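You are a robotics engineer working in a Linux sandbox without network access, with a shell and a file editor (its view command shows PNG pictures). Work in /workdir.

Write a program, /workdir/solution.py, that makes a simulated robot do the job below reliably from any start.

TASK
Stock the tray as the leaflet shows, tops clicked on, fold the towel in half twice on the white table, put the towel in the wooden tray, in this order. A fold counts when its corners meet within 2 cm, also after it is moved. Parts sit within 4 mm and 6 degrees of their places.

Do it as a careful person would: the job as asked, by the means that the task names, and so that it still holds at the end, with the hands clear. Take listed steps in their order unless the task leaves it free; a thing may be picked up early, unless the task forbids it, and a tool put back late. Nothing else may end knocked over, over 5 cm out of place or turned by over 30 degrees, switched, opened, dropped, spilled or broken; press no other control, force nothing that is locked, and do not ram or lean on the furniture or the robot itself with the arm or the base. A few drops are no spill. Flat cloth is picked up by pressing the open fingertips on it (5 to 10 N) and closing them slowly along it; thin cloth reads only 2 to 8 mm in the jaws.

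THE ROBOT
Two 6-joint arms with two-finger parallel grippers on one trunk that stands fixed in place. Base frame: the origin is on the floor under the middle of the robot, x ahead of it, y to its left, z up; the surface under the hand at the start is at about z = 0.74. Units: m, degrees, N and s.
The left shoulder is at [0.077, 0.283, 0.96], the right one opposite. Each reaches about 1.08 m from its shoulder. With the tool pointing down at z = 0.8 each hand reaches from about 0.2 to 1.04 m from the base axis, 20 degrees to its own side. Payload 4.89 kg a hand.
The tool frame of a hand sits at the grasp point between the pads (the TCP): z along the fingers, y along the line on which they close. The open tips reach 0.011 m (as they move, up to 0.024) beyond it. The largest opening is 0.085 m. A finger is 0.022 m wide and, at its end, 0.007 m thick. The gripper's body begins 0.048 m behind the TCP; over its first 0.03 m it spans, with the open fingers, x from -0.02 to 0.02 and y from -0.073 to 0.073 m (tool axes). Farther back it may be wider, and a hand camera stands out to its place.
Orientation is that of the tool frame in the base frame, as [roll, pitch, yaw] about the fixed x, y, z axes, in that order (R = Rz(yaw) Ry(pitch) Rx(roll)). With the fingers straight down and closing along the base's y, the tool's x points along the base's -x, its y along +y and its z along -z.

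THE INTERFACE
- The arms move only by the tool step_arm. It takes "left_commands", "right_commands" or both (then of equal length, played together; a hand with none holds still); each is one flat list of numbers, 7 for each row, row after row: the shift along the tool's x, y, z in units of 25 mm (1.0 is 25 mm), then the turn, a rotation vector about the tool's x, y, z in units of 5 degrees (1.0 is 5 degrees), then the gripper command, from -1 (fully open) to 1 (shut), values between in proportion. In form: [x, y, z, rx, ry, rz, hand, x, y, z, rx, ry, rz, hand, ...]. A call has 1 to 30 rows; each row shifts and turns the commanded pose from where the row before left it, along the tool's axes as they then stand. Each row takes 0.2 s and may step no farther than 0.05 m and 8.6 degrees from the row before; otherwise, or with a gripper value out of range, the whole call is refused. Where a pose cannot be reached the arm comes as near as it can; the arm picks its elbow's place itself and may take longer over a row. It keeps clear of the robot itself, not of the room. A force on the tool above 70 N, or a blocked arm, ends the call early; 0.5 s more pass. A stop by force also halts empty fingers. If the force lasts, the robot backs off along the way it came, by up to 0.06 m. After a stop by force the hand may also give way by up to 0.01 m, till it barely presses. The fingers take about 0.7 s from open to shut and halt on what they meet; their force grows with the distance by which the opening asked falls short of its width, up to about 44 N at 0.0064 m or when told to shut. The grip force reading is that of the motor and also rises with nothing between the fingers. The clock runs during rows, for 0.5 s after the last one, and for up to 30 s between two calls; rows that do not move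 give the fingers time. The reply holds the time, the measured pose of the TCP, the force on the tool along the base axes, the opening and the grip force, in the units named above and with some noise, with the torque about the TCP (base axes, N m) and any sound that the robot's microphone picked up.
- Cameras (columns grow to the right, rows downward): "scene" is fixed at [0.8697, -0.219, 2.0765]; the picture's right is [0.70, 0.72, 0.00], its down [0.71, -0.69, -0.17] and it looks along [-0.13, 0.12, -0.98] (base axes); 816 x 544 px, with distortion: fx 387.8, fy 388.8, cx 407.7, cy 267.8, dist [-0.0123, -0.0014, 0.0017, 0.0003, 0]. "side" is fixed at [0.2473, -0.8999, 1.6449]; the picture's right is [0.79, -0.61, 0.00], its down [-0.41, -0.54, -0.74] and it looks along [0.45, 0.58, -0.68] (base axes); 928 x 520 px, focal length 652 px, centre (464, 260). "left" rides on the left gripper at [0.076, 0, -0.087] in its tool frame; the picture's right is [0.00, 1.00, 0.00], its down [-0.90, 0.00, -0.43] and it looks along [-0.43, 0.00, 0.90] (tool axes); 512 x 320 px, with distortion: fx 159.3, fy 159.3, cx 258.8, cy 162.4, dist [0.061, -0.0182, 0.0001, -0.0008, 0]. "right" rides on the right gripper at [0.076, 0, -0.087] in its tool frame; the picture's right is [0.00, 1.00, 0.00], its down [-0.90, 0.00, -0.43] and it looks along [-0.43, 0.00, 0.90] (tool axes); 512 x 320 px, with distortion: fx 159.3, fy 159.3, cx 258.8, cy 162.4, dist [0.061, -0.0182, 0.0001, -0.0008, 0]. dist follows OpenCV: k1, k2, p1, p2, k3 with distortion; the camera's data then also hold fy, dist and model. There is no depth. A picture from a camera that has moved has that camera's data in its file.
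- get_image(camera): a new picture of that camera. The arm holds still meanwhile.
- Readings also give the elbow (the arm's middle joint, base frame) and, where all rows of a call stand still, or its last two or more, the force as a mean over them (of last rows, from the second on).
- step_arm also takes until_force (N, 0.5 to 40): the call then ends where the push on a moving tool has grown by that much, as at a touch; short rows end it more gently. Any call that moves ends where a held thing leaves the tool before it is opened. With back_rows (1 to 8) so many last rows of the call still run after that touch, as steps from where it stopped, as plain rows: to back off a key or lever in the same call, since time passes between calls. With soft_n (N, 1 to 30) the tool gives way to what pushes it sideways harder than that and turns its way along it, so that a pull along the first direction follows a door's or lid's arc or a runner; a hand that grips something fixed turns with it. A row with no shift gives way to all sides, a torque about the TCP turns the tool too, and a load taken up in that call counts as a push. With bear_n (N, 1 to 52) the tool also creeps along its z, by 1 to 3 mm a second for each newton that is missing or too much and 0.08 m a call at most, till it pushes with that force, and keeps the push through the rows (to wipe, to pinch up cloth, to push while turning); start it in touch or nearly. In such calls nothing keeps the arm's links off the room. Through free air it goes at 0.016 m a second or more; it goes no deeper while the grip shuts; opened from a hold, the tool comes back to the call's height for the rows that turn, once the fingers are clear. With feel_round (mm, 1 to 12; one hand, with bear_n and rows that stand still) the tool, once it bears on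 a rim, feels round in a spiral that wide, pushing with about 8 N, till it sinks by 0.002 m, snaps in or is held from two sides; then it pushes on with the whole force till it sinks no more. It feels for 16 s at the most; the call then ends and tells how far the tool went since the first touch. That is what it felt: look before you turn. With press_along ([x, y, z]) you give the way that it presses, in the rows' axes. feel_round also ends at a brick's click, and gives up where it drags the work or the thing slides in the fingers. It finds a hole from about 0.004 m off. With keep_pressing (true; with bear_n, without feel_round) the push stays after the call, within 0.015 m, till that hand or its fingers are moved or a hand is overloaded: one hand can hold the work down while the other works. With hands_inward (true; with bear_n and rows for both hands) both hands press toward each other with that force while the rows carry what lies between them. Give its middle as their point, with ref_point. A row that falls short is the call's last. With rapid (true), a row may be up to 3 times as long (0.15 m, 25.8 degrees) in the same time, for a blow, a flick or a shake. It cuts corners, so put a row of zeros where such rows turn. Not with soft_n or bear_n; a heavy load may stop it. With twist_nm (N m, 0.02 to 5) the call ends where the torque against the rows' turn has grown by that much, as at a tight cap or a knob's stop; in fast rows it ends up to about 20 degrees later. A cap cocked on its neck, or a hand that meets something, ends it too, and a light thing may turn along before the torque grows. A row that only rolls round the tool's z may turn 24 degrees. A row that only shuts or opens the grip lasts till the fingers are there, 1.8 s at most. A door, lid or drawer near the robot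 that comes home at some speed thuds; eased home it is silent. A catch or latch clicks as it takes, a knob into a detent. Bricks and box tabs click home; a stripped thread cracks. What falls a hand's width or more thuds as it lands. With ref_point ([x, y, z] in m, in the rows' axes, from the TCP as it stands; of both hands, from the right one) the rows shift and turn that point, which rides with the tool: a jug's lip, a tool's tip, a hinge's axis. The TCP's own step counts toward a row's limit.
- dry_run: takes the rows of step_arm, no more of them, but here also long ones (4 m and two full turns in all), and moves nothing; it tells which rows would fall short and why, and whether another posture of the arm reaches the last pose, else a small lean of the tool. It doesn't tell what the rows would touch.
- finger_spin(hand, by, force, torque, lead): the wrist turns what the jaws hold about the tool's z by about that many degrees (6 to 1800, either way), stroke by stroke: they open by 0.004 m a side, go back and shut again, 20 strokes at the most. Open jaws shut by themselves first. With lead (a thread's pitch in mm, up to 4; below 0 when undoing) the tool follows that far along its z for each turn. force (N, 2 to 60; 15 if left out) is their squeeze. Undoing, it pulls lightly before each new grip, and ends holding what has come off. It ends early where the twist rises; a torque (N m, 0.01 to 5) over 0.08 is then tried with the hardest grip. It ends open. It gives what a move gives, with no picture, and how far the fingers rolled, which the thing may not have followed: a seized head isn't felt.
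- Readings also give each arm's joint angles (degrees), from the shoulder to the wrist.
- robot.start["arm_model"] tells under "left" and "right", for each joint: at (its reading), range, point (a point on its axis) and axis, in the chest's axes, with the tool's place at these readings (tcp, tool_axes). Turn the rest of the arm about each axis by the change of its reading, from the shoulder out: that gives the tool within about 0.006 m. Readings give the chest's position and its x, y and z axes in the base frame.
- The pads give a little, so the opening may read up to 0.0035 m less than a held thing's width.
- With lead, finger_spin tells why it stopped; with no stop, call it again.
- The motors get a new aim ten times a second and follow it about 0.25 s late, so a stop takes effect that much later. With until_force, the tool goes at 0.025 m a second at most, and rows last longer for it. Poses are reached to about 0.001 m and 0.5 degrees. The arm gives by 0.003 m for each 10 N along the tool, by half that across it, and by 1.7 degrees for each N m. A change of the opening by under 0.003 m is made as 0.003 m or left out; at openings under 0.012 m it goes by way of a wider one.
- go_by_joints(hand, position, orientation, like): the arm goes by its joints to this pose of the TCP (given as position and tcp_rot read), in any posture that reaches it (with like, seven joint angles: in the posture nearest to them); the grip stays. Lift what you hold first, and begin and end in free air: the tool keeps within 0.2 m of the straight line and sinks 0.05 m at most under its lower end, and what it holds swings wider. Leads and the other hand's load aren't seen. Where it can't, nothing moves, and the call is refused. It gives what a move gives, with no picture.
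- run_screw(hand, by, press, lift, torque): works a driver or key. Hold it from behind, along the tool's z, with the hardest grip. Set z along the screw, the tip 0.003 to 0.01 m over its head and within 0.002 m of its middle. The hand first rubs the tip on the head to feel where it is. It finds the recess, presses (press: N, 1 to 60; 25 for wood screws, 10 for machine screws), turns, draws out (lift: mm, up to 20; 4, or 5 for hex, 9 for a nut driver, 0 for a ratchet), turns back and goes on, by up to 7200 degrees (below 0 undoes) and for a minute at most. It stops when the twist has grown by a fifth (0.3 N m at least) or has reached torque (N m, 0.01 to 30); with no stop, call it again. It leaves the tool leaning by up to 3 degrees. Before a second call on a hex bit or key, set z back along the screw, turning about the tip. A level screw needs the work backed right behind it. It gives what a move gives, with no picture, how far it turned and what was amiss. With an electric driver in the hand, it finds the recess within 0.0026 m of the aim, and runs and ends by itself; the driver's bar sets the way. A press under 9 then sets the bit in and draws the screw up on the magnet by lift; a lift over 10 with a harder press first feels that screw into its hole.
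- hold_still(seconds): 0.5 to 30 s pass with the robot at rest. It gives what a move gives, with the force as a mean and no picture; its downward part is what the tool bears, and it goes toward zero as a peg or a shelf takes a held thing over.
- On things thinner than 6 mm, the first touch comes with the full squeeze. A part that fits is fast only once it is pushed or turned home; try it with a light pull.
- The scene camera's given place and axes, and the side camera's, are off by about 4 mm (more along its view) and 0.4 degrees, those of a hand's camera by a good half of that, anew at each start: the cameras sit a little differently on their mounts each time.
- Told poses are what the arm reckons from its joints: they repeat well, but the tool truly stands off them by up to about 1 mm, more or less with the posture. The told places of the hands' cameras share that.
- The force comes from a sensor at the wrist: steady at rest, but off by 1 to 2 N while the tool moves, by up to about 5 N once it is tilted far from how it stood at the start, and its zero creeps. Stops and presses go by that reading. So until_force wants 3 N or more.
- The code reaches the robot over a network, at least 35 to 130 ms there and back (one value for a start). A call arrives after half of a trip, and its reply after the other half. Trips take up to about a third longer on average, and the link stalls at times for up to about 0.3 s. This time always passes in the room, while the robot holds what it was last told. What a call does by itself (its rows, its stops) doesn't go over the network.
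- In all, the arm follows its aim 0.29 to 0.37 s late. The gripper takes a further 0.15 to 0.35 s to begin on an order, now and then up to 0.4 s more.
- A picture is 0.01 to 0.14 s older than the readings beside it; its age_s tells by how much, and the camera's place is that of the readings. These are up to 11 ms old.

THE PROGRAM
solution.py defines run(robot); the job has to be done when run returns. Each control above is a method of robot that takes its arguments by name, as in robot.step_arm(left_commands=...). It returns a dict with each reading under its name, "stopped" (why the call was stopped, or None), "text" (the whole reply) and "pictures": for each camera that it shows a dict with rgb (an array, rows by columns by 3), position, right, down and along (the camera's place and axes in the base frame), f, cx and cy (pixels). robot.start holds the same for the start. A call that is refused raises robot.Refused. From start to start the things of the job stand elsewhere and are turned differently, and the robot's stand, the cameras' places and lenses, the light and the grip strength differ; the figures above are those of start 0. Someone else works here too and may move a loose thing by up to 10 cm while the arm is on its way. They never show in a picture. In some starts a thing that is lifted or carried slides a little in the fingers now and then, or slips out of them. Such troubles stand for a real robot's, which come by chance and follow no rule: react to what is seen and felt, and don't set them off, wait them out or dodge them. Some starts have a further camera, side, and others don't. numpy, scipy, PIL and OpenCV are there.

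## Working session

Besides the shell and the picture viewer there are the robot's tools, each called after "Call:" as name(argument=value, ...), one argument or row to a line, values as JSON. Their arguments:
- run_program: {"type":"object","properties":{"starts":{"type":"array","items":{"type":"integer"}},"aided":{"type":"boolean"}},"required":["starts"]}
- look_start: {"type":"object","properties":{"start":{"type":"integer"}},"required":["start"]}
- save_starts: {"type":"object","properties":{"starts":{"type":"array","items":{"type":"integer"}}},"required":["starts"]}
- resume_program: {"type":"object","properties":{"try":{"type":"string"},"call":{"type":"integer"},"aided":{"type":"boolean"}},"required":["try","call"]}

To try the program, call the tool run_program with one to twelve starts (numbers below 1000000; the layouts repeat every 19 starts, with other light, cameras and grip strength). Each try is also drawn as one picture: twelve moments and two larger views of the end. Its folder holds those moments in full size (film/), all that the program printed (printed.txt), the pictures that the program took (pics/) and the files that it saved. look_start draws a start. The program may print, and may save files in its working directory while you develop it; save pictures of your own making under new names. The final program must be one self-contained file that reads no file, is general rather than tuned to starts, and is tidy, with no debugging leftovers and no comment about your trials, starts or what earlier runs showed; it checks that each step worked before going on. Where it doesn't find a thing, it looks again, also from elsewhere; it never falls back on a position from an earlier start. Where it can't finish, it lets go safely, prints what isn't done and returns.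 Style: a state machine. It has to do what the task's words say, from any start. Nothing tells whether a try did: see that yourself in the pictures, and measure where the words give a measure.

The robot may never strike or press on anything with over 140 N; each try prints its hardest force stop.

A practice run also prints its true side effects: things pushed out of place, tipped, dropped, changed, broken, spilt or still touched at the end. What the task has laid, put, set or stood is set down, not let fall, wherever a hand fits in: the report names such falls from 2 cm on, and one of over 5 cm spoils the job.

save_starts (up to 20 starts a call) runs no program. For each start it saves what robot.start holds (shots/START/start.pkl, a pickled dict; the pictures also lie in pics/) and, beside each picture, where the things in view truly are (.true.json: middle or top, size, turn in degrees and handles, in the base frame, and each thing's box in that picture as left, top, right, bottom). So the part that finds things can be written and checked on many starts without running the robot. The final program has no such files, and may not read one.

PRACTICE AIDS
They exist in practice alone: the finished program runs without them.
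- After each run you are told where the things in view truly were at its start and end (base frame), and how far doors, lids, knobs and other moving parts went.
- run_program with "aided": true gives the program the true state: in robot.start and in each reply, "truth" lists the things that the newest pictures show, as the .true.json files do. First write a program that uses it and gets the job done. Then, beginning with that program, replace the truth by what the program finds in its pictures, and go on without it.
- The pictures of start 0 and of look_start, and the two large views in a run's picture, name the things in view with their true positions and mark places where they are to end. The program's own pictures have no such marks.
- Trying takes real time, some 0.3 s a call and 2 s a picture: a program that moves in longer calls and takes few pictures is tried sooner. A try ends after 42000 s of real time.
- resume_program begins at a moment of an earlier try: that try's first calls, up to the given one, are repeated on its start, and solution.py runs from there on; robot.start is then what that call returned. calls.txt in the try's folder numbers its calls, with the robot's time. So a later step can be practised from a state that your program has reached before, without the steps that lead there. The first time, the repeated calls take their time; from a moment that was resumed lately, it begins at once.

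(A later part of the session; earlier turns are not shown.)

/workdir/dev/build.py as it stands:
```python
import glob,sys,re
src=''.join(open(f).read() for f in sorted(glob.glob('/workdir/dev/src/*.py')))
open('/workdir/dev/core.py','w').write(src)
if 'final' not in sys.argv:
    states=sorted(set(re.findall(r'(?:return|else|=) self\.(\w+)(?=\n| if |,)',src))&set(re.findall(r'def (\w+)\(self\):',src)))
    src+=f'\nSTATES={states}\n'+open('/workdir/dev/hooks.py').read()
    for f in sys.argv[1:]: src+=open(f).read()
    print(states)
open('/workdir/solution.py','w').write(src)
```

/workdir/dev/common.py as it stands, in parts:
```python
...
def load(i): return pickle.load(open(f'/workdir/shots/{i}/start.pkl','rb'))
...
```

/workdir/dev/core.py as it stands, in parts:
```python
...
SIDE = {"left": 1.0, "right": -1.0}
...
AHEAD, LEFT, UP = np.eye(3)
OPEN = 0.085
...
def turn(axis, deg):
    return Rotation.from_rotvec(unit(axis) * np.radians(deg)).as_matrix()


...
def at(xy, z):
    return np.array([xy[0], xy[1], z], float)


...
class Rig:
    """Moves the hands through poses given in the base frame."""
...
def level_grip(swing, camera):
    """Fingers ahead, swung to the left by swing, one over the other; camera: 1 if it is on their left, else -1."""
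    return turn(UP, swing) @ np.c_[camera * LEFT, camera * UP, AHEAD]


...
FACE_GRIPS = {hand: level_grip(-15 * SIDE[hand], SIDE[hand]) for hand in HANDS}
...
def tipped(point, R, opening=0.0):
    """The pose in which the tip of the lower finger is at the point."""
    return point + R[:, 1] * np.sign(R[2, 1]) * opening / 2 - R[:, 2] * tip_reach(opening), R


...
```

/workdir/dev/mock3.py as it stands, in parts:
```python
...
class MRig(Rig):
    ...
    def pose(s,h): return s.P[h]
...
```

```bash
cd /workdir && grep -h "out of reach" runs/01[2-8]_start*/log.txt | grep -v TROUBLE | sed -E 's/.*step_arm ([0-9]+) .*(left|right) hand out of reach[^:]*: (row [0-9]+) \(row [0-9]+: ([^;]*);([^)]*)\).*/\1 \2 \3 \4 \5/' | sort | uniq -c | sort -rn | head -30; grep -c "out of reach" runs/01[2-8]_start*/log.txt | grep -v ":0"; grep -h "leant" runs/01[2-8]_start*/log.txt | cut -c1-400 | head -5
cat > dev/r.py <<'E'
def run(robot):
    rig = Rig(robot)
    for hand, ys in (('left', (0.05, 0.12, 0.19, 0.25)), ('right', (-0.17, -0.1, -0.03, 0.04))):
        for y in ys:
            out = []
            for dip in (50, 54, 58):
                row = []
                for z in (0.707, 0.74, 0.81):
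                    least = None
                    for x in np.arange(0.37, 0.299, -0.007):
                        p, R = tipped(np.array([x, y, z]), turn(LEFT, dip) @ FACE_GRIPS[hand], OPEN)
                        p0, R0 = rig.pose(hand); mid = (at(p + [0.1, 0, 0], 1.0), R)
                        rows = [[*Ra.T @ (pb - pa) / 0.025, *Rotation.from_matrix(Ra.T @ Rb).as_rotvec(degrees=True) / 5, -1] for (pa, Ra), (pb, Rb) in (((p0, R0), mid), (mid, (p, R)))]
                        t = robot.dry_run(**{hand + '_commands': np.ravel(rows).tolist()})['text']
                        if 'short' in t and 'body' in t: break
                        least = x
                    row.append(None if least is None else int(round(least * 1000)))
                out.append(row)
            print(hand, y, out)
    print(t)
E
python dev/build.py dev/r.py >/dev/null
```

```text
      4 4 right row 3 the arm would meet the robot's body  short by 0.011 m and 0.0 degrees
      2 4 right row 3 the arm would meet the robot's body  short by 0.01 m and 0.0 degrees
      1 9 left row 1 the arm would meet the robot's body  short by 0.01 m and 0.0 degrees
      1 7 left row 4 the arm would meet the robot's body  short by 0.007 m and 2.0 degrees
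      1 30 left row 17 joint 3 at its end (1 is at the shoulder)  short by 0.02 m and 0.0 degrees
      1 30 left row 17 joint 3 at its end (1 is at the shoulder)  short by 0.011 m and 0.0 degrees
      1 30 left row 16 joint 3 at its end (1 is at the shoulder)  short by 0.02 m and 0.0 degrees
      1 30 left row 13 joint 3 at its end (1 is at the shoulder)  short by 0.01 m and 0.0 degrees
      1 30 left row 12 joint 3 at its end (1 is at the shoulder)  short by 0.02 m and 0.0 degrees
      1 30 left row 12 joint 3 at its end (1 is at the shoulder)  short by 0.01 m and 0.0 degrees
      1 30 left row 11 joint 3 at its end (1 is at the shoulder)  short by 0.009 m and 0.0 degrees
      1 30 left row 1 the arm would meet the robot's body  short by 0.027 m and 0.0 degrees
      1 29 right row 6 the arm would meet the other arm  short by 0.007 m and 0.0 degrees
      1 11 left row 1 the arm would meet the robot's body  short by 0.004 m and 1.0 degrees
      1 1 left row 1 the arm can't take that pose from this posture  short by 0.0 m and 4.0 degrees
runs/012_start13/log.txt:2
runs/012_start17/log.txt:1
runs/012_start2/log.txt:2
runs/012_start3/log.txt:1
runs/012_start7/log.txt:1
runs/014_start3/log.txt:1
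runs/017_start0/log.txt:6
runs/017_start14/log.txt:1
runs/017_start8/log.txt:6
[2674|1006|c482]     step_arm 7  R [761.9, 14.0, 1056.1] F[-1.1, 2.8, 4.9] w84.7 ['the right forearm leant on something, up to 8 N']
[2682|1009|c483]     step_arm 6  R [763.6, 13.6, 1113.3] F[-0.8, 3.1, 5.2] w84.7 ['the right forearm leant on something, up to 8 N']
[2259|870|c421]     step_arm 7  R [804.2, 125.6, 1043.9] F[2.9, -0.4, -0.2] w85.2 ['the right forearm leant on something, up to 60 N', 'hardest press of base, trunk or arm so far: 50 N']
[2272|872|c422]     step_arm 6  R [805.1, 128.8, 1087.6] F[3.0, -0.6, -0.2] w85.2 ['the right forearm leant on something, up to 32 N', 'hardest press of base, trunk or arm so far: 50 N']
[2533|922|c443]     step_arm 7  R [801.6, 134.4, 1036.4] F[3.2, -0.7, -0.2] w85.2 ['the right forearm leant on something, up to 7 N', 'hardest press of base, trunk or arm so far: 50 N']
```

Call:
run_program(
  starts=[0],
)

```text
start 0: the program ran to its end; ended at 46 s after 512 calls; force stops 0; side effects: none; picture: runs/019_start0/film.png
truly, at the start (base frame, m): oil cruet middle [0.553, 0.446, 0.791], turned 141.0 degrees; vinegar cruet middle [0.773, 0.436, 0.791], turned -87.0 degrees; salt shaker middle [0.511, 0.214, 0.77], turned -170.0 degrees; pepper shaker middle [0.479, 0.445, 0.77], turned 21.0 degrees; pourer middle [0.645, 0.357, 0.75], turned 96.0 degrees; pourer middle [0.764, 0.329, 0.75], turned 135.0 degrees; shaker top middle [0.839, 0.214, 0.748], turned 27.0 degrees; shaker top middle [0.73, 0.23, 0.748], turned 170.0 degrees; towel middle [0.537, 0.044, 0.761], its own corners [[0.499, -0.074, 0.744], [0.581, -0.073, 0.741], [0.578, 0.137, 0.741], [0.432, 0.096, 0.742]], 25% lying open; white table top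 [0.734, -0.07, 0.74], turned -90.0 degrees; wooden tray top [0.535, -0.365, 0.746], turned -90.0 degrees; pourer holder middle [0.484, 0.345, 0.75], turned -90.0 degrees; wooden tray middle [0.569, -0.365, 0.753], turned -90.0 degrees; leaflet middle [0.891, -0.38, 0.873], turned -83.0 degrees
truly, at the end (base frame, m): oil cruet middle [0.553, 0.446, 0.791], turned 141.0 degrees; vinegar cruet middle [0.773, 0.436, 0.791], turned -87.0 degrees; salt shaker middle [0.511, 0.214, 0.77], turned -170.0 degrees; pepper shaker middle [0.479, 0.445, 0.77], turned 21.0 degrees; pourer middle [0.645, 0.357, 0.75], turned 96.0 degrees; pourer middle [0.764, 0.329, 0.75], turned 135.0 degrees; shaker top middle [0.839, 0.214, 0.748], turned 27.0 degrees; shaker top middle [0.73, 0.23, 0.748], turned 170.0 degrees; towel middle [0.537, 0.044, 0.761], its own corners [[0.499, -0.074, 0.744], [0.581, -0.073, 0.741], [0.578, 0.137, 0.741], [0.432, 0.096, 0.742]], 25% lying open; white table top [0.734, -0.07, 0.74], turned -90.0 degrees; wooden tray top [0.535, -0.365, 0.746], turned -90.0 degrees; pourer holder middle [0.484, 0.345, 0.75], turned -90.0 degrees; wooden tray middle [0.569, -0.365, 0.753], turned -90.0 degrees; leaflet middle [0.891, -0.38, 0.873], turned -83.0 degrees
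left 0.05 [[370, 300, 300], [300, 300, 300], [300, 300, 300]]
left 0.12 [[None, 307, 300], [307, 300, 300], [300, 300, 300]]
left 0.19 [[None, None, None], [None, 370, None], [370, 363, 370]]
left 0.25 [[None, None, None], [None, None, None], [None, None, None]]
right -0.17 [[None, 370, 363], [370, 349, 363], [356, 342, 349]]
right -0.1 [[None, 300, 300], [300, 300, 300], [300, 300, 300]]
right -0.03 [[363, 300, 300], [300, 300, 300], [300, 300, 300]]
right 0.04 [[300, 300, 300], [300, 300, 300], [300, 300, 300]]
every row is in reach
```

```bash
cd /workdir && python - <<'E'
import sys; sys.path.insert(0,'dev')
import json,glob
for i in range(19):
    T={t['name']+str('top' in t):t for f in glob.glob(f'/workdir/shots/{i}/pics/*.true.json') for t in json.load(open(f))['things']}
    print(i,T['white tableTrue']['top'][:2],end='; ')
E
cat > dev/r.py <<'E'
def run(robot):
    import pickle
    rig = Rig(robot); D = []
    for hand, ys in (('left', (0.06, 0.11, 0.15, 0.2, 0.245)), ('right', (-0.16, -0.11, -0.06, 0.0))):
        for y, x, swing, dip, z in product(ys, (0.344, 0.379, 0.394), (0, 8, 15), (50, 54, 58, 62), (0.707,)):
            p, R = tipped(np.array([x, y, z]), turn(LEFT, dip) @ level_grip(-swing * SIDE[hand], SIDE[hand]), OPEN)
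            p0, R0 = rig.pose(hand); mid = (at(p + [0.15, 0, 0], 0.9), R)
            rows = [[*Ra.T @ (pb - pa) / 0.025, *Rotation.from_matrix(Ra.T @ Rb).as_rotvec(degrees=True) / 5, -1] for (pa, Ra), (pb, Rb) in (((p0, R0), mid), (mid, (p, R)))]
            D.append((hand, y, x, swing, dip, z, robot.dry_run(**{hand + '_commands': np.ravel(rows).tolist()})['text']))
    pickle.dump(D, open('dry.pkl', 'wb'))
E
python dev/build.py dev/r.py >/dev/null
```

```text
0 [0.734, -0.07]; 1 [0.884, 0.03]; 2 [0.834, -0.07]; 3 [0.784, -0.12]; 4 [0.784, -0.02]; 5 [0.884, 0.03]; 6 [0.884, -0.02]; 7 [0.934, -0.07]; 8 [0.734, -0.02]; 9 [0.884, -0.07]; 10 [0.834, -0.07]; 11 [0.834, -0.12]; 12 [0.784, -0.12]; 13 [0.834, -0.07]; 14 [0.834, -0.12]; 15 [0.884, -0.07]; 16 [0.784, 0.03]; 17 [0.734, -0.02]; 18 [0.884, -0.12]; 
```

Call:
run_program(
  starts=[0],
  aided=true,
)

```text
start 0: the program ran to its end; ended at 29 s after 324 calls; force stops 0; side effects: none; picture: runs/020_start0/film.png
truly, at the start (base frame, m): oil cruet middle [0.553, 0.446, 0.791], turned 141.0 degrees; vinegar cruet middle [0.773, 0.436, 0.791], turned -87.0 degrees; salt shaker middle [0.511, 0.214, 0.77], turned -170.0 degrees; pepper shaker middle [0.479, 0.445, 0.77], turned 21.0 degrees; pourer middle [0.645, 0.357, 0.75], turned 96.0 degrees; pourer middle [0.764, 0.329, 0.75], turned 135.0 degrees; shaker top middle [0.839, 0.214, 0.748], turned 27.0 degrees; shaker top middle [0.73, 0.23, 0.748], turned 170.0 degrees; towel middle [0.537, 0.044, 0.761], its own corners [[0.499, -0.074, 0.744], [0.581, -0.073, 0.741], [0.578, 0.137, 0.741], [0.432, 0.096, 0.742]], 25% lying open; white table top [0.734, -0.07, 0.74], turned -90.0 degrees; wooden tray top [0.535, -0.365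, 0.746], turned -90.0 degrees; pourer holder middle [0.484, 0.345, 0.75], turned -90.0 degrees; wooden tray middle [0.569, -0.365, 0.753], turned -90.0 degrees; leaflet middle [0.891, -0.38, 0.873], turned -83.0 degrees
truly, at the end (base frame, m): oil cruet middle [0.553, 0.446, 0.791], turned 141.0 degrees; vinegar cruet middle [0.773, 0.436, 0.791], turned -87.0 degrees; salt shaker middle [0.511, 0.214, 0.77], turned -170.0 degrees; pepper shaker middle [0.479, 0.445, 0.77], turned 21.0 degrees; pourer middle [0.645, 0.357, 0.75], turned 96.0 degrees; pourer middle [0.764, 0.329, 0.75], turned 135.0 degrees; shaker top middle [0.839, 0.214, 0.748], turned 27.0 degrees; shaker top middle [0.73, 0.23, 0.748], turned 170.0 degrees; towel middle [0.537, 0.044, 0.761], its own corners [[0.499, -0.074, 0.744], [0.581, -0.073, 0.741], [0.578, 0.137, 0.741], [0.432, 0.096, 0.742]], 25% lying open; white table top [0.734, -0.07, 0.74], turned -90.0 degrees; wooden tray top [0.535, -0.365, 0.746], turned -90.0 degrees; pourer holder middle [0.484, 0.345, 0.75], turned -90.0 degrees; wooden tray middle [0.569, -0.365, 0.753], turned -90.0 degrees; leaflet middle [0.891, -0.38, 0.873], turned -83.0 degrees
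```

```bash
cd /workdir && wc -l dev/src/* && cat dev/r.py && python - <<'E'
import pickle
d=pickle.load(open('runs/020_start0/dry.pkl','rb'))
print(len(d))
from collections import defaultdict
T=defaultdict(dict)
for hand,y,tipx,swing,dip,z,text in d:
    T[(hand,round(y,3),round(tipx,3),swing)][dip]='every row is in reach' in text
for k in sorted(T):
    print(k, ' '.join(f"{dip}:{'ok' if v else '--'}" for dip,v in sorted(T[k].items())))
E
```

```text
   257 dev/src/a_geometry.py
   269 dev/src/b_vision.py
   216 dev/src/c_parts.py
   200 dev/src/d_room.py
   125 dev/src/e_worker.py
   145 dev/src/f_cloth.py
   181 dev/src/g_clothworker.py
   306 dev/src/h_stock.py
   257 dev/src/i_towel.py
    40 dev/src/z_main.py
  1996 total
def run(robot):
    import pickle
    rig = Rig(robot); D = []
    for hand, ys in (('left', (0.06, 0.11, 0.15, 0.2, 0.245)), ('right', (-0.16, -0.11, -0.06, 0.0))):
        for y, x, swing, dip, z in product(ys, (0.344, 0.379, 0.394), (0, 8, 15), (50, 54, 58, 62), (0.707,)):
            p, R = tipped(np.array([x, y, z]), turn(LEFT, dip) @ level_grip(-swing * SIDE[hand], SIDE[hand]), OPEN)
            p0, R0 = rig.pose(hand); mid = (at(p + [0.15, 0, 0], 0.9), R)
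            rows = [[*Ra.T @ (pb - pa) / 0.025, *Rotation.from_matrix(Ra.T @ Rb).as_rotvec(degrees=True) / 5, -1] for (pa, Ra), (pb, Rb) in (((p0, R0), mid), (mid, (p, R)))]
            D.append((hand, y, x, swing, dip, z, robot.dry_run(**{hand + '_commands': np.ravel(rows).tolist()})['text']))
    pickle.dump(D, open('dry.pkl', 'wb'))
324
('left', 0.06, 0.344, 0) 50:ok 54:ok 58:ok 62:ok
('left', 0.06, 0.344, 8) 50:ok 54:ok 58:ok 62:ok
('left', 0.06, 0.344, 15) 50:-- 54:ok 58:ok 62:ok
('left', 0.06, 0.379, 0) 50:ok 54:ok 58:ok 62:ok
('left', 0.06, 0.379, 8) 50:ok 54:ok 58:ok 62:ok
('left', 0.06, 0.379, 15) 50:ok 54:ok 58:ok 62:ok
('left', 0.06, 0.394, 0) 50:ok 54:ok 58:ok 62:ok
('left', 0.06, 0.394, 8) 50:ok 54:ok 58:ok 62:ok
('left', 0.06, 0.394, 15) 50:ok 54:ok 58:ok 62:ok
('left', 0.11, 0.344, 0) 50:ok 54:ok 58:ok 62:ok
('left', 0.11, 0.344, 8) 50:ok 54:ok 58:ok 62:ok
('left', 0.11, 0.344, 15) 50:-- 54:ok 58:ok 62:ok
('left', 0.11, 0.379, 0) 50:ok 54:ok 58:ok 62:ok
('left', 0.11, 0.379, 8) 50:ok 54:ok 58:ok 62:ok
('left', 0.11, 0.379, 15) 50:ok 54:ok 58:ok 62:ok
('left', 0.11, 0.394, 0) 50:ok 54:ok 58:ok 62:ok
('left', 0.11, 0.394, 8) 50:ok 54:ok 58:ok 62:ok
('left', 0.11, 0.394, 15) 50:ok 54:ok 58:ok 62:ok
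('left', 0.15, 0.344, 0) 50:ok 54:ok 58:ok 62:ok
('left', 0.15, 0.344, 8) 50:ok 54:ok 58:ok 62:ok
('left', 0.15, 0.344, 15) 50:-- 54:ok 58:ok 62:ok
('left', 0.15, 0.379, 0) 50:ok 54:ok 58:ok 62:ok
('left', 0.15, 0.379, 8) 50:ok 54:ok 58:ok 62:ok
('left', 0.15, 0.379, 15) 50:-- 54:ok 58:ok 62:ok
('left', 0.15, 0.394, 0) 50:ok 54:ok 58:ok 62:ok
('left', 0.15, 0.394, 8) 50:ok 54:ok 58:ok 62:ok
('left', 0.15, 0.394, 15) 50:ok 54:ok 58:ok 62:ok
('left', 0.2, 0.344, 0) 50:-- 54:ok 58:ok 62:ok
('left', 0.2, 0.344, 8) 50:-- 54:-- 58:-- 62:ok
('left', 0.2, 0.344, 15) 50:-- 54:-- 58:-- 62:--
('left', 0.2, 0.379, 0) 50:ok 54:ok 58:ok 62:ok
('left', 0.2, 0.379, 8) 50:-- 54:ok 58:ok 62:ok
('left', 0.2, 0.379, 15) 50:-- 54:-- 58:ok 62:ok
('left', 0.2, 0.394, 0) 50:ok 54:ok 58:ok 62:ok
('left', 0.2, 0.394, 8) 50:ok 54:ok 58:ok 62:ok
('left', 0.2, 0.394, 15) 50:-- 54:ok 58:ok 62:ok
('left', 0.245, 0.344, 0) 50:-- 54:-- 58:-- 62:ok
('left', 0.245, 0.344, 8) 50:-- 54:-- 58:-- 62:--
('left', 0.245, 0.344, 15) 50:-- 54:-- 58:-- 62:--
('left', 0.245, 0.379, 0) 50:-- 54:ok 58:ok 62:ok
('left', 0.245, 0.379, 8) 50:-- 54:-- 58:-- 62:ok
('left', 0.245, 0.379, 15) 50:-- 54:-- 58:-- 62:--
('left', 0.245, 0.394, 0) 50:-- 54:ok 58:ok 62:ok
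('left', 0.245, 0.394, 8) 50:-- 54:-- 58:ok 62:ok
('left', 0.245, 0.394, 15) 50:-- 54:-- 58:-- 62:ok
('right', -0.16, 0.344, 0) 50:ok 54:ok 58:ok 62:ok
('right', -0.16, 0.344, 8) 50:ok 54:ok 58:ok 62:ok
('right', -0.16, 0.344, 15) 50:-- 54:-- 58:ok 62:ok
('right', -0.16, 0.379, 0) 50:ok 54:ok 58:ok 62:ok
('right', -0.16, 0.379, 8) 50:ok 54:ok 58:ok 62:ok
('right', -0.16, 0.379, 15) 50:-- 54:ok 58:ok 62:ok
('right', -0.16, 0.394, 0) 50:ok 54:ok 58:ok 62:ok
('right', -0.16, 0.394, 8) 50:ok 54:ok 58:ok 62:ok
('right', -0.16, 0.394, 15) 50:ok 54:ok 58:ok 62:ok
('right', -0.11, 0.344, 0) 50:ok 54:ok 58:ok 62:ok
('right', -0.11, 0.344, 8) 50:ok 54:ok 58:ok 62:ok
('right', -0.11, 0.344, 15) 50:-- 54:ok 58:ok 62:ok
('right', -0.11, 0.379, 0) 50:ok 54:ok 58:ok 62:ok
('right', -0.11, 0.379, 8) 50:ok 54:ok 58:ok 62:ok
('right', -0.11, 0.379, 15) 50:ok 54:ok 58:ok 62:ok
('right', -0.11, 0.394, 0) 50:ok 54:ok 58:ok 62:ok
('right', -0.11, 0.394, 8) 50:ok 54:ok 58:ok 62:ok
('right', -0.11, 0.394, 15) 50:ok 54:ok 58:ok 62:ok
('right', -0.06, 0.344, 0) 50:ok 54:ok 58:ok 62:ok
('right', -0.06, 0.344, 8) 50:ok 54:ok 58:ok 62:ok
('right', -0.06, 0.344, 15) 50:-- 54:ok 58:ok 62:ok
('right', -0.06, 0.379, 0) 50:ok 54:ok 58:ok 62:ok
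('right', -0.06, 0.379, 8) 50:ok 54:ok 58:ok 62:ok
('right', -0.06, 0.379, 15) 50:ok 54:ok 58:ok 62:ok
('right', -0.06, 0.394, 0) 50:ok 54:ok 58:ok 62:ok
('right', -0.06, 0.394, 8) 50:ok 54:ok 58:ok 62:ok
('right', -0.06, 0.394, 15) 50:ok 54:ok 58:ok 62:ok
('right', 0.0, 0.344, 0) 50:ok 54:ok 58:ok 62:ok
('right', 0.0, 0.344, 8) 50:ok 54:ok 58:ok 62:ok
('right', 0.0, 0.344, 15) 50:-- 54:ok 58:ok 62:ok
('right', 0.0, 0.379, 0) 50:ok 54:ok 58:ok 62:ok
('right', 0.0, 0.379, 8) 50:ok 54:ok 58:ok 62:ok
('right', 0.0, 0.379, 15) 50:ok 54:ok 58:ok 62:ok
('right', 0.0, 0.394, 0) 50:ok 54:ok 58:ok 62:ok
('right', 0.0, 0.394, 8) 50:ok 54:ok 58:ok 62:ok
('right', 0.0, 0.394, 15) 50:ok 54:ok 58:ok 62:ok
```

```bash
cd /workdir && cat dev/src/a_geometry.py dev/src/g_clothworker.py
```

```text
import copy
import re
from collections import Counter
from dataclasses import dataclass
from itertools import product

import cv2
import numpy as np
from scipy.ndimage import gaussian_filter1d
from scipy.optimize import least_squares
from scipy.sparse import coo_matrix, csgraph
from scipy.spatial import cKDTree
from scipy.spatial.transform import Rotation, Slerp

HANDS = ("left", "right")
SIDE = {"left": 1.0, "right": -1.0}
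OTHER = {"left": "right", "right": "left"}
AHEAD, LEFT, UP = np.eye(3)
OPEN = 0.085
CAMERA = np.array([0.076, 0.0, -0.087])
CAMERA_AXES = np.array([[0.0, 1.0, 0.0], [-0.902, 0.0, -0.431], [-0.431, 0.0, 0.902]])
MOUNT_SPREAD = np.array([0.003, 0.003, 0.006, 0.005, 0.005, 0.005])

TABLE, TABLE_Z = np.array([0.70, 1.20]), 0.74
TRAY, TRAY_TOP, TRAY_FLOOR = np.array([0.28, 0.284]), 0.766, 0.746
WELLS = np.array([[0.102, 0.066 * k, 0.0] for k in (1.5, 0.5, -0.5, -1.5)])
HOLLOW, HOLLOW_MIDDLE = np.array([0.198, 0.27]), np.array([-0.034, 0.0, 0.0])
HOLDER = np.array([0.10, 0.044])


class Trouble(Exception):
    """A step did not turn out as it should."""


# ---------------------------------------------------------------- geometry

def unit(v):
    v = np.asarray(v, float)
    return v / (np.linalg.norm(v, axis=-1, keepdims=True) + 1e-12)


def heading(deg):
    return np.array([np.cos(np.radians(deg)), np.sin(np.radians(deg)), 0.0])


def bearing(v):
    return np.degrees(np.arctan2(v[1], v[0]))


def turn(axis, deg):
    return Rotation.from_rotvec(unit(axis) * np.radians(deg)).as_matrix()


def tool(yaw=0.0, pitch=0.0):
    """Fingers down and closing along y, swung forward by pitch, then turned by yaw."""
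    return turn(UP, yaw) @ turn([0, 1, 0], -pitch) @ np.diag([-1.0, 1.0, -1.0])


def at(xy, z):
    return np.array([xy[0], xy[1], z], float)


def apart(a, b):
    """The level distance between two points."""
    return float(np.hypot(a[0] - b[0], a[1] - b[1]))


def raised(pose, by):
    return pose[0] + by * UP, pose[1]


def angle_between(a, b):
    return np.degrees(np.arccos(np.clip((np.sum(a * b) - 1) / 2, -1, 1)))


def frame(axis):
    """A rotation whose z is the given axis."""
    z = unit(axis)
    x = unit(np.cross([0, 1, 0] if abs(z[1]) < 0.9 else [1, 0, 0], z))
    return np.c_[x, np.cross(z, x), z]


def circle(count):
    a = np.linspace(0, 2 * np.pi, count, endpoint=False)
    return np.c_[np.cos(a), np.sin(a), 0 * a]


def square(reach, step):
    a = np.arange(-reach, reach + step / 2, step)
    return np.stack(np.meshgrid(a, a, [0.0]), -1).reshape(-1, 3)


def ramp(value, low, high):
    return np.clip((value - low) / (high - low), 0, 1)


def effort(a, b):
    """The number of full-speed rows between two poses."""
    return max(np.linalg.norm(b[0] - a[0]) / 0.048, angle_between(a[1], b[1]) / 8.3)


def length(poses):
    return sum(effort(a, b) for a, b in zip(poses, poses[1:]))


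def sweep(poses, count):
    """count poses, evenly spaced in effort, from just after the first pose to the last."""
    marks = np.cumsum([0.0] + [effort(a, b) + 1e-6 for a, b in zip(poses, poses[1:])])
    ts = np.minimum(np.linspace(0, marks[-1], count + 1)[1:], marks[-1])
    places = np.array([np.interp(ts, marks, column) for column in np.array([p for p, _ in poses]).T]).T
    return list(zip(places, Slerp(marks, Rotation.from_matrix([R for _, R in poses]))(ts).as_matrix()))


# ---------------------------------------------------------------- the arms

def azimuth(hand, p):
    """The direction in which the arm lies when its hand hangs over p."""
    d = np.array(p[:2]) - [0.06, 0.42 * SIDE[hand]]
    return bearing(d) + SIDE[hand] * np.degrees(np.arcsin(0.134 / max(np.linalg.norm(d), 0.2)))


def posture(hand, pose, bend=16, fold=148):
    """The wrist's roll and the places of the elbow and the wrist joints; None if the pose is out of easy reach."""
    (p, R), side = pose, SIDE[hand]
    base, flange = np.array([0.06, 0.42 * side, 0.96]), p - 0.242 * R[:, 2]
    out = heading(azimuth(hand, flange))
    across = np.array([-out[1], out[0], 0.0])
    if apart(flange, base) < 0.2 or abs(R[:, 2] @ across) > 0.95:
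        return None
    link = unit(np.cross(R[:, 2], across))
    wrist = flange - 0.1 * link
    x, z = (wrist - base) @ out, wrist[2] - base[2]
    elbow = np.arccos(np.clip((x * x + z * z - 0.425 ** 2 - 0.392 ** 2) / (2 * 0.425 * 0.392), -1, 1))
    shoulder = np.arctan2(x, z) - np.arctan2(0.392 * np.sin(elbow), 0.425 + 0.392 * np.cos(elbow))
    nod = np.degrees(shoulder + elbow + np.arctan2(link[2], link @ out))
    roll = np.degrees(np.arctan2(R[:, 1] @ link, -R[:, 0] @ link))
    if not (bend < np.degrees(elbow) < fold and shoulder > -0.6 and -50 < nod < 255 and abs(roll) < 173 - bend / 2):
        return None
    return roll, np.array([base + 0.425 * (np.sin(shoulder) * out + np.cos(shoulder) * UP),
                           wrist + 0.127 * side * across, wrist, flange])


def leaning(hand, p, yaw=None):
    """The pose at p with the fingers down, or leaning outward just enough to be reached."""
    out = azimuth(hand, p)
    for lean in range(0, 91, 3):
        pose = np.array(p, float), turn(heading(out - 90), lean) @ tool(out if yaw is None else yaw)
        if posture(hand, pose, 26):
            break
    return pose


def within(hand, pose):
    """The pose, drawn in or pushed out just enough to be reached."""
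    out = heading(azimuth(hand, pose[0]))
    shifted = [(pose[0] + d * out, pose[1]) for d in sorted(np.arange(-20, 11) / 100, key=abs)]
    return next((pose for pose in shifted if posture(hand, pose, 14)), pose)


def tip_reach(opening):
    """How far the fingertips stand beyond the tool's origin."""
    return 0.025 - 0.014 * (opening / OPEN) ** 2.4


def hand_spheres(opening):
    """The fingers (first 18), the gripper's body, its camera and the wrist, as x, y, z, radius in tool axes."""
    tip, half = tip_reach(opening), opening / 2
    finger = [(x, half + 0.004, tip - d, 0.0045) for x in (-0.0075, 0, 0.0075) for d in (0.0045, 0.012)]
    finger += [(x, half + 0.006, tip - 0.022, 0.007) for x in (-0.005, 0.005)] + [(0, half + 0.009, tip - 0.035, 0.011)]
    knuckle = [(0, half + 0.014, tip - 0.049, 0.014), (0, 0.032 + 0.5 * half, -0.052, 0.02), (0, 0.045, -0.075, 0.022)]
    body = [(0, 0, -0.068, 0.021), (0, 0, -0.105, 0.042), (0, 0, -0.15, 0.045), (0, 0, -0.2, 0.05),
            (0.082, 0, -0.098, 0.028), (0.05, 0, -0.12, 0.015), (-0.048, 0, -0.13, 0.022)]
    return np.array([(x, s * y, z, r) for x, y, z, r in finger + knuckle for s in (-1, 1)] + body)


def carried(spheres, pose):
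    return np.c_[spheres[:, :3] @ pose[1].T + pose[0], spheres[:, 3]]


def arm_spheres(hand, pose):
    """The forearm and the wrist; none if the pose is out of reach."""
    arm = posture(hand, pose, 0)
    joints = np.vstack([np.linspace(*arm[1][:2], 6), arm[1][2:]]) if arm else np.zeros((0, 3))
    return np.c_[joints, np.full(len(joints), 0.062)]


def whole_arm(hand, pose):
    return np.vstack([arm_spheres(hand, pose), carried(hand_spheres(OPEN)[18:], pose)])


def between(a, b):
    """The least gap between two sets of spheres."""
    return (np.linalg.norm(a[:, None, :3] - b[:, :3], axis=-1) - a[:, 3:] - b[:, 3]).min(initial=1.0)


class Rig:
    """Moves the hands through poses given in the base frame."""

    def __init__(self, robot):
        self.robot, self.reply = robot, robot.start
        self.opening = {hand: OPEN if self.width(hand) > 0.08 else 0.0 for hand in HANDS}
        self.clicks = 0

    def pose(self, hand):
        R = Rotation.from_euler("xyz", self.reply[hand + "_tcp_rot"], degrees=True).as_matrix()
        return np.array(self.reply[hand + "_position"], float), R

    def width(self, hand):
        return self.reply[hand + "_width"]

    def listen(self, reply):
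        self.clicks += bool(re.search("heard.*(click|snap)", reply["text"]))
        return reply

    def play(self, paths, openings=None, **options):
        """Runs one pose a row for each hand in paths. Returns why it was stopped, or None."""
        rows, widths = {}, {}
        for hand, path in paths.items():
            widths[hand] = np.broadcast_to((openings or {}).get(hand, self.opening[hand]), len(path))
            rows[hand] = [[*R0.T @ (p - p0) / 0.025, *Rotation.from_matrix(R0.T @ R).as_rotvec(degrees=True) / 5,
                           np.clip(1 - 2 * w / OPEN, -1, 1)]
                          for (p0, R0), (p, R), w in zip([self.pose(hand)] + path, path, widths[hand])]
            self.opening[hand] = float(widths[hand][-1])
        for k in range(0, max(map(len, rows.values())), 30):
            commands = {hand + "_commands": np.ravel(r[k:k + 30]).tolist() for hand, r in rows.items()}
            self.reply = self.listen(self.robot.step_arm(**commands, **options))
            if self.reply["stopped"]:
                break
        return self.reply["stopped"]

    def move(self, goals, pace=1.0, openings=None, rest=0, **options):
        """goals: for each hand the poses to pass through. pace: the share of the top speed."""
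        ways = {hand: [self.pose(hand)] + list(poses) for hand, poses in goals.items()}
        count = int(max(map(length, ways.values())) / pace) + 1
        return self.play({hand: sweep(way, count) + way[-1:] * rest for hand, way in ways.items()}, openings, **options)

    def go(self, hand, *poses, opening=None, **options):
        return self.move({hand: poses}, openings=None if opening is None else {hand: opening}, **options)

    def shift(self, hand, by, **options):
        p, R = self.pose(hand)
        return self.go(hand, (p + by, R), **options)

    def settle(self, hands, rows=3):
        return self.play({hand: [self.pose(hand)] * rows for hand in hands})

    def grip(self, hand, opening, rows=1, **options):
        widths = np.linspace(min(self.width(hand), OPEN), opening, rows + 1)[1:]
        return self.play({hand: [self.pose(hand)] * rows}, {hand: widths}, **options)

    def press(self, hand, force, seconds, **options):
        """Bears straight down with this force."""
        pose = self.pose(hand)
        return self.play({hand: [pose] * round(seconds / 0.2)}, bear_n=force, press_along=(-pose[1][2]).tolist(), **options)

    def picture(self, camera):
        return self.listen(self.robot.get_image(camera=camera))["pictures"][camera]


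# ---------------------------------------------------------------- handling the towel

OUTWARD = {"left": 135, "right": 225}
HANG_Z = {"left": 1.58, "right": 1.53}
DIP = 50


def level_grip(swing, camera):
    """Fingers ahead, swung to the left by swing, one over the other; camera: 1 if it is on their left, else -1."""
    return turn(UP, swing) @ np.c_[camera * LEFT, camera * UP, AHEAD]


def upright_grip(yaw, lean):
    """The grip that has the fingers down, with this yaw and leaning to the left, when it is dipped by 90 degrees."""
    return turn(LEFT, -90) @ turn(AHEAD, lean) @ tool(yaw)


FACE_GRIPS = {hand: level_grip(-15 * SIDE[hand], SIDE[hand]) for hand in HANDS}
TIP_GRIPS = {hand: upright_grip(-50 * SIDE[hand], -12 * SIDE[hand]) for hand in HANDS}


def tipped(point, R, opening=0.0):
    """The pose in which the tip of the lower finger is at the point."""
    return point + R[:, 1] * np.sign(R[2, 1]) * opening / 2 - R[:, 2] * tip_reach(opening), R


def reaching(hand, point, swing, back=0.0, pitch=77):
    """The pose with nearly level fingers that stands back from a point."""
    R = tool(azimuth(hand, point) + (swing - 10) * SIDE[hand], pitch)
    return point - back * R[:, 2], R


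class ClothWorker(Worker):
    """The moves that the towel needs. They are made in the free lane between the tray and the holder."""

    def __init__(self, robot):
        super().__init__(robot)
        self.grips, self.lines, self.lag = {}, {}, {}

    def spot(self, ahead, across=0.0, height=0.0):
        """A point given from the middle of the lane at the table's front edge."""
        room = self.room
        middle = room.tray[1] + TRAY[1] / 2 + 0.24
        return np.array([room.table[0] - TABLE[0] / 2 + ahead, middle + across, TABLE_Z + height])

    def holds(self, hand):
        return self.rig.opening[hand] == 0 and self.rig.width(hand) > 0.0003

    def tip(self, hand):
        p, R = self.rig.pose(hand)
        return p + R[:, 2] * tip_reach(0)

    def both(self, *stages, **options):
        """Moves the hands together through stages, each a pose for every moving hand."""
        return self.rig.move({hand: [stage[hand] for stage in stages] for hand in stages[0]}, **options)

    def carry(self, *stages, **options):
        stopped = self.both(*stages, **options)
        if stopped or not all(self.holds(hand) for hand in stages[0]):
            raise Trouble(f"the towel got away on its way ({stopped})")

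    def lifted(self, hands, z):
        return {hand: raised(self.rig.pose(hand), max(z - self.rig.pose(hand)[0][2], 0)) for hand in hands}

    def cloths(self, points, reach=0.2):
        """Looks straight down on the towel round a point with each hand."""
        aside = max(0.34 - apart(*points.values()), 0) / 2 if len(points) > 1 else 0.0
        self.both(self.lifted(points, 0.86),
                  {hand: leaning(hand, at(p + [CAMERA[0], aside * SIDE[hand], 0], 0.94), 0) for hand, p in points.items()}, rest=1)
        return {hand: Cloth(self.view(hand), p, reach) for hand, p in points.items()}

    def pinch(self, hand, point, yaw, opening, top):
        """Presses the open fingertips on cloth that lies no higher than top, and closes them along it."""
        rig = self.rig
        p, R = leaning(hand, at(point, TABLE_Z + 0.08), yaw)
        pose = at(point, TABLE_Z + 0.011 * abs(R[2, 0]) + opening / 2 * abs(R[2, 1])) - R[:, 2] * tip_reach(opening), R
        self.both(self.lifted([hand], 0.86), {hand: raised(pose, top + 0.04)}, {hand: raised(pose, top)}, openings={hand: opening}, rest=1)
        rig.go(hand, raised(pose, -0.004), pace=0.08, until_force=4)
        rig.play({hand: [rig.pose(hand)] * 11}, {hand: np.r_[opening, np.linspace(opening, 0, 8), 0, 0]}, bear_n=7, press_along=(-R[2]).tolist())
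        return self.holds(hand)

    def pinch_up(self):
        """Pinches the towel, wherever and however it lies. Returns the hand that has it."""
        room = self.room
        self.travel(OPEN, **{hand: self.safe(hand, self.spot(0.2, 0.22 * SIDE[hand], 0.3)) for hand in HANDS})
        chart = Chart(room.table - TABLE / 2, room.table + TABLE / 2, 0.004)
        mask = towel_mask(chart, [self.view(camera) for camera in (*HANDS, "scene")], TABLE_Z + 0.02)
        for part in room.loose:
            mask &= ~chart.near(part.middle(), 0.04)
        depth = cv2.distanceTransform(np.pad(np.uint8(mask), 1), cv2.DIST_L2, 3)[1:-1, 1:-1] * chart.step
        for level, xy in chart.peaks(depth, 12, 0.03):
            for hand in sorted(HANDS, key=lambda hand: -SIDE[hand] * (xy[1] - self.spot(0, -0.17)[1])):
                yaw = azimuth(hand, xy)
                poses = [leaning(hand, at(xy, z), yaw) for z in (0.89, TRAY_TOP + 0.03)]
                if level > 0.02 and room.clearance(hand, poses, hand_spheres(0.05), towel=False) > 0.005:
                    self.travel(**{hand: poses[0], OTHER[hand]: PARKED[OTHER[hand]]})
                    if not self.pinch(hand, xy, yaw, 0.05, 0.06):
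                        raise Trouble("the towel did not come up in the jaws")
                    return hand
        raise Trouble("no place is seen at which the towel can be taken")

    def lay_heap(self, hand, point):
        """Lets the towel that hangs from a hand sink onto this point, and lets go of it."""
        high = leaning(hand, at(point, 1.33))
        self.rig.go(hand, within(hand, self.lifted([hand], 1.33)[hand]), high, pace=0.4, rest=4)
        self.rig.go(hand, leaning(hand, at(point, 0.85)), pace=0.35)
        self.rig.grip(hand, 0.05)
        self.rig.shift(hand, 0.06 * UP)

    def press_on(self, points, yaw=0):
        """Sets shut fingertips on the cloth at these points."""
        poses = {hand: tipped(p, turn(UP, yaw) @ turn(AHEAD, -12 * SIDE[hand]) @ tool()) for hand, p in points.items()}
        self.both(self.lifted(points, 0.83), *({hand: raised(pose, z) for hand, pose in poses.items()} for z in (0.05, 0.012)),
                  openings=dict.fromkeys(points, 0.0), rest=1)
        self.both({hand: raised(pose, -0.01) for hand, pose in poses.items()}, pace=0.06, until_force=3)
        self.rig.play({hand: [self.rig.pose(hand)] * 5 for hand in points}, bear_n=4)

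    def slide(self, points, goals):
        """Slides the towel so that its near corners go from points to goals."""
        self.press_on({hand: p + [0.055, -0.035 * SIDE[hand], 0] for hand, p in points.items()})
        self.both({hand: (self.rig.pose(hand)[0] + at(goals[hand] - p, 0), self.rig.pose(hand)[1]) for hand, p in points.items()},
                  pace=0.25, bear_n=4, rest=1)

    def bring_out(self, points, goals, find):
        """Slides the near corners over the table's edge. Returns where find(cloth, hand) then sees them."""
        for _ in range(4):
            self.slide(points, goals)
            points = {hand: find(cloth, hand) for hand, cloth in self.cloths(goals).items()}
            if all((np.abs(p - goals[hand])[:2] < [0.004, 0.015]).all() for hand, p in points.items()):
                return points
        raise Trouble("the towel does not slide to the table's edge")

    def stage(self, ahead, height, dip, opening=0.0):
        """The poses with the lower fingertips at this place, each hand on its line, with its grip and its lag along the cloth,
        dipped as far as it can be."""
        back = -unit([max(ahead, 0), 0, height])
        points = {hand: self.spot(ahead, 0, height) * [1, 0, 1] + self.lines[hand] * LEFT + self.lag.get(hand, 0) * back for hand in HANDS}
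        options = [{hand: tipped(points[hand], turn(LEFT, dip + change) @ grip, opening) for hand, grip in self.grips.items()}
                   for change in sorted(range(-24, 25, 3), key=abs)]
        return next((poses for poses in options if all(posture(hand, pose, 32, 159) for hand, pose in poses.items())), options[0])

    def scoop(self, lines):
        """Takes cloth that stands over the table's edge by its faces, from below. Returns whether each hand has it."""
        rig, self.grips, self.lines, face = self.rig, FACE_GRIPS, lines, -0.005
        self.both(self.lifted(HANDS, 0.86), self.stage(-0.04, 0.07, DIP + 10, OPEN), self.stage(-0.04, 0.0, DIP, OPEN),
                  openings=dict.fromkeys(HANDS, OPEN), rest=1)
        self.both(self.stage(-0.036, -0.033, DIP, OPEN), self.stage(face - 0.008, -0.033, DIP, OPEN), pace=0.3)
        if self.both(self.stage(face, -0.033, DIP, OPEN), pace=0.05, until_force=4):
            face -= 0.006
            self.both(self.stage(face, -0.033, DIP, OPEN))
        self.both(self.stage(face, 0.009, DIP, OPEN), self.stage(0.005, 0.011, DIP, OPEN), pace=0.15)
        widths = np.r_[np.linspace(OPEN, 0, 8)[1:], 0, 0]
        rig.play({hand: [self.stage(0.005, 0.011, DIP, w)[hand] for w in widths] for hand in HANDS}, dict.fromkeys(HANDS, widths))
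        return all(self.holds(hand) for hand in HANDS)

    def let_slide(self, away):
        """Raises the upper fingers and draws the lower ones from under the cloth."""
        rig, widths = self.rig, np.array([0.01, 0.02, 0.03, 0.03])
        rig.play({hand: [tipped(self.tip(hand), rig.pose(hand)[1], w) for w in (0, *widths[:-1])] for hand in HANDS}, dict.fromkeys(HANDS, widths))
        self.both({hand: (rig.pose(hand)[0] + away, rig.pose(hand)[1]) for hand in HANDS}, pace=0.25)

    def stretch(self, most):
        """Draws the hands apart till the cloth between them is just straight. Returns how far apart they are then."""
        rig = self.rig

        def spread(gap):
            more = (gap - apart(self.tip("left"), self.tip("right"))) / 2
            return {hand: (rig.pose(hand)[0] + more * SIDE[hand] * LEFT, rig.pose(hand)[1]) for hand in HANDS}

        self.both(spread(most), pace=0.08, until_force=3)
        self.carry(spread(apart(self.tip("left"), self.tip("right")) - 0.004), pace=0.1)
        self.lines = {hand: self.tip(hand)[1] for hand in HANDS}
        return self.lines["left"] - self.lines["right"]

    def drape(self, hang, height):
        """Lowers the hanging towel before the table's edge and draws it over the edge, till the hands are far out at this height."""
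        self.carry(self.stage(-0.035, hang + 0.06, 90), pace=0.4, rest=3)
        self.carry(self.stage(-0.035, 0.18, 90), self.stage(0.07, 0.14, 90), self.stage(0.2, height + 0.03, 90), self.stage(0.285, height, 90),
                   pace=0.33, rest=1)
```

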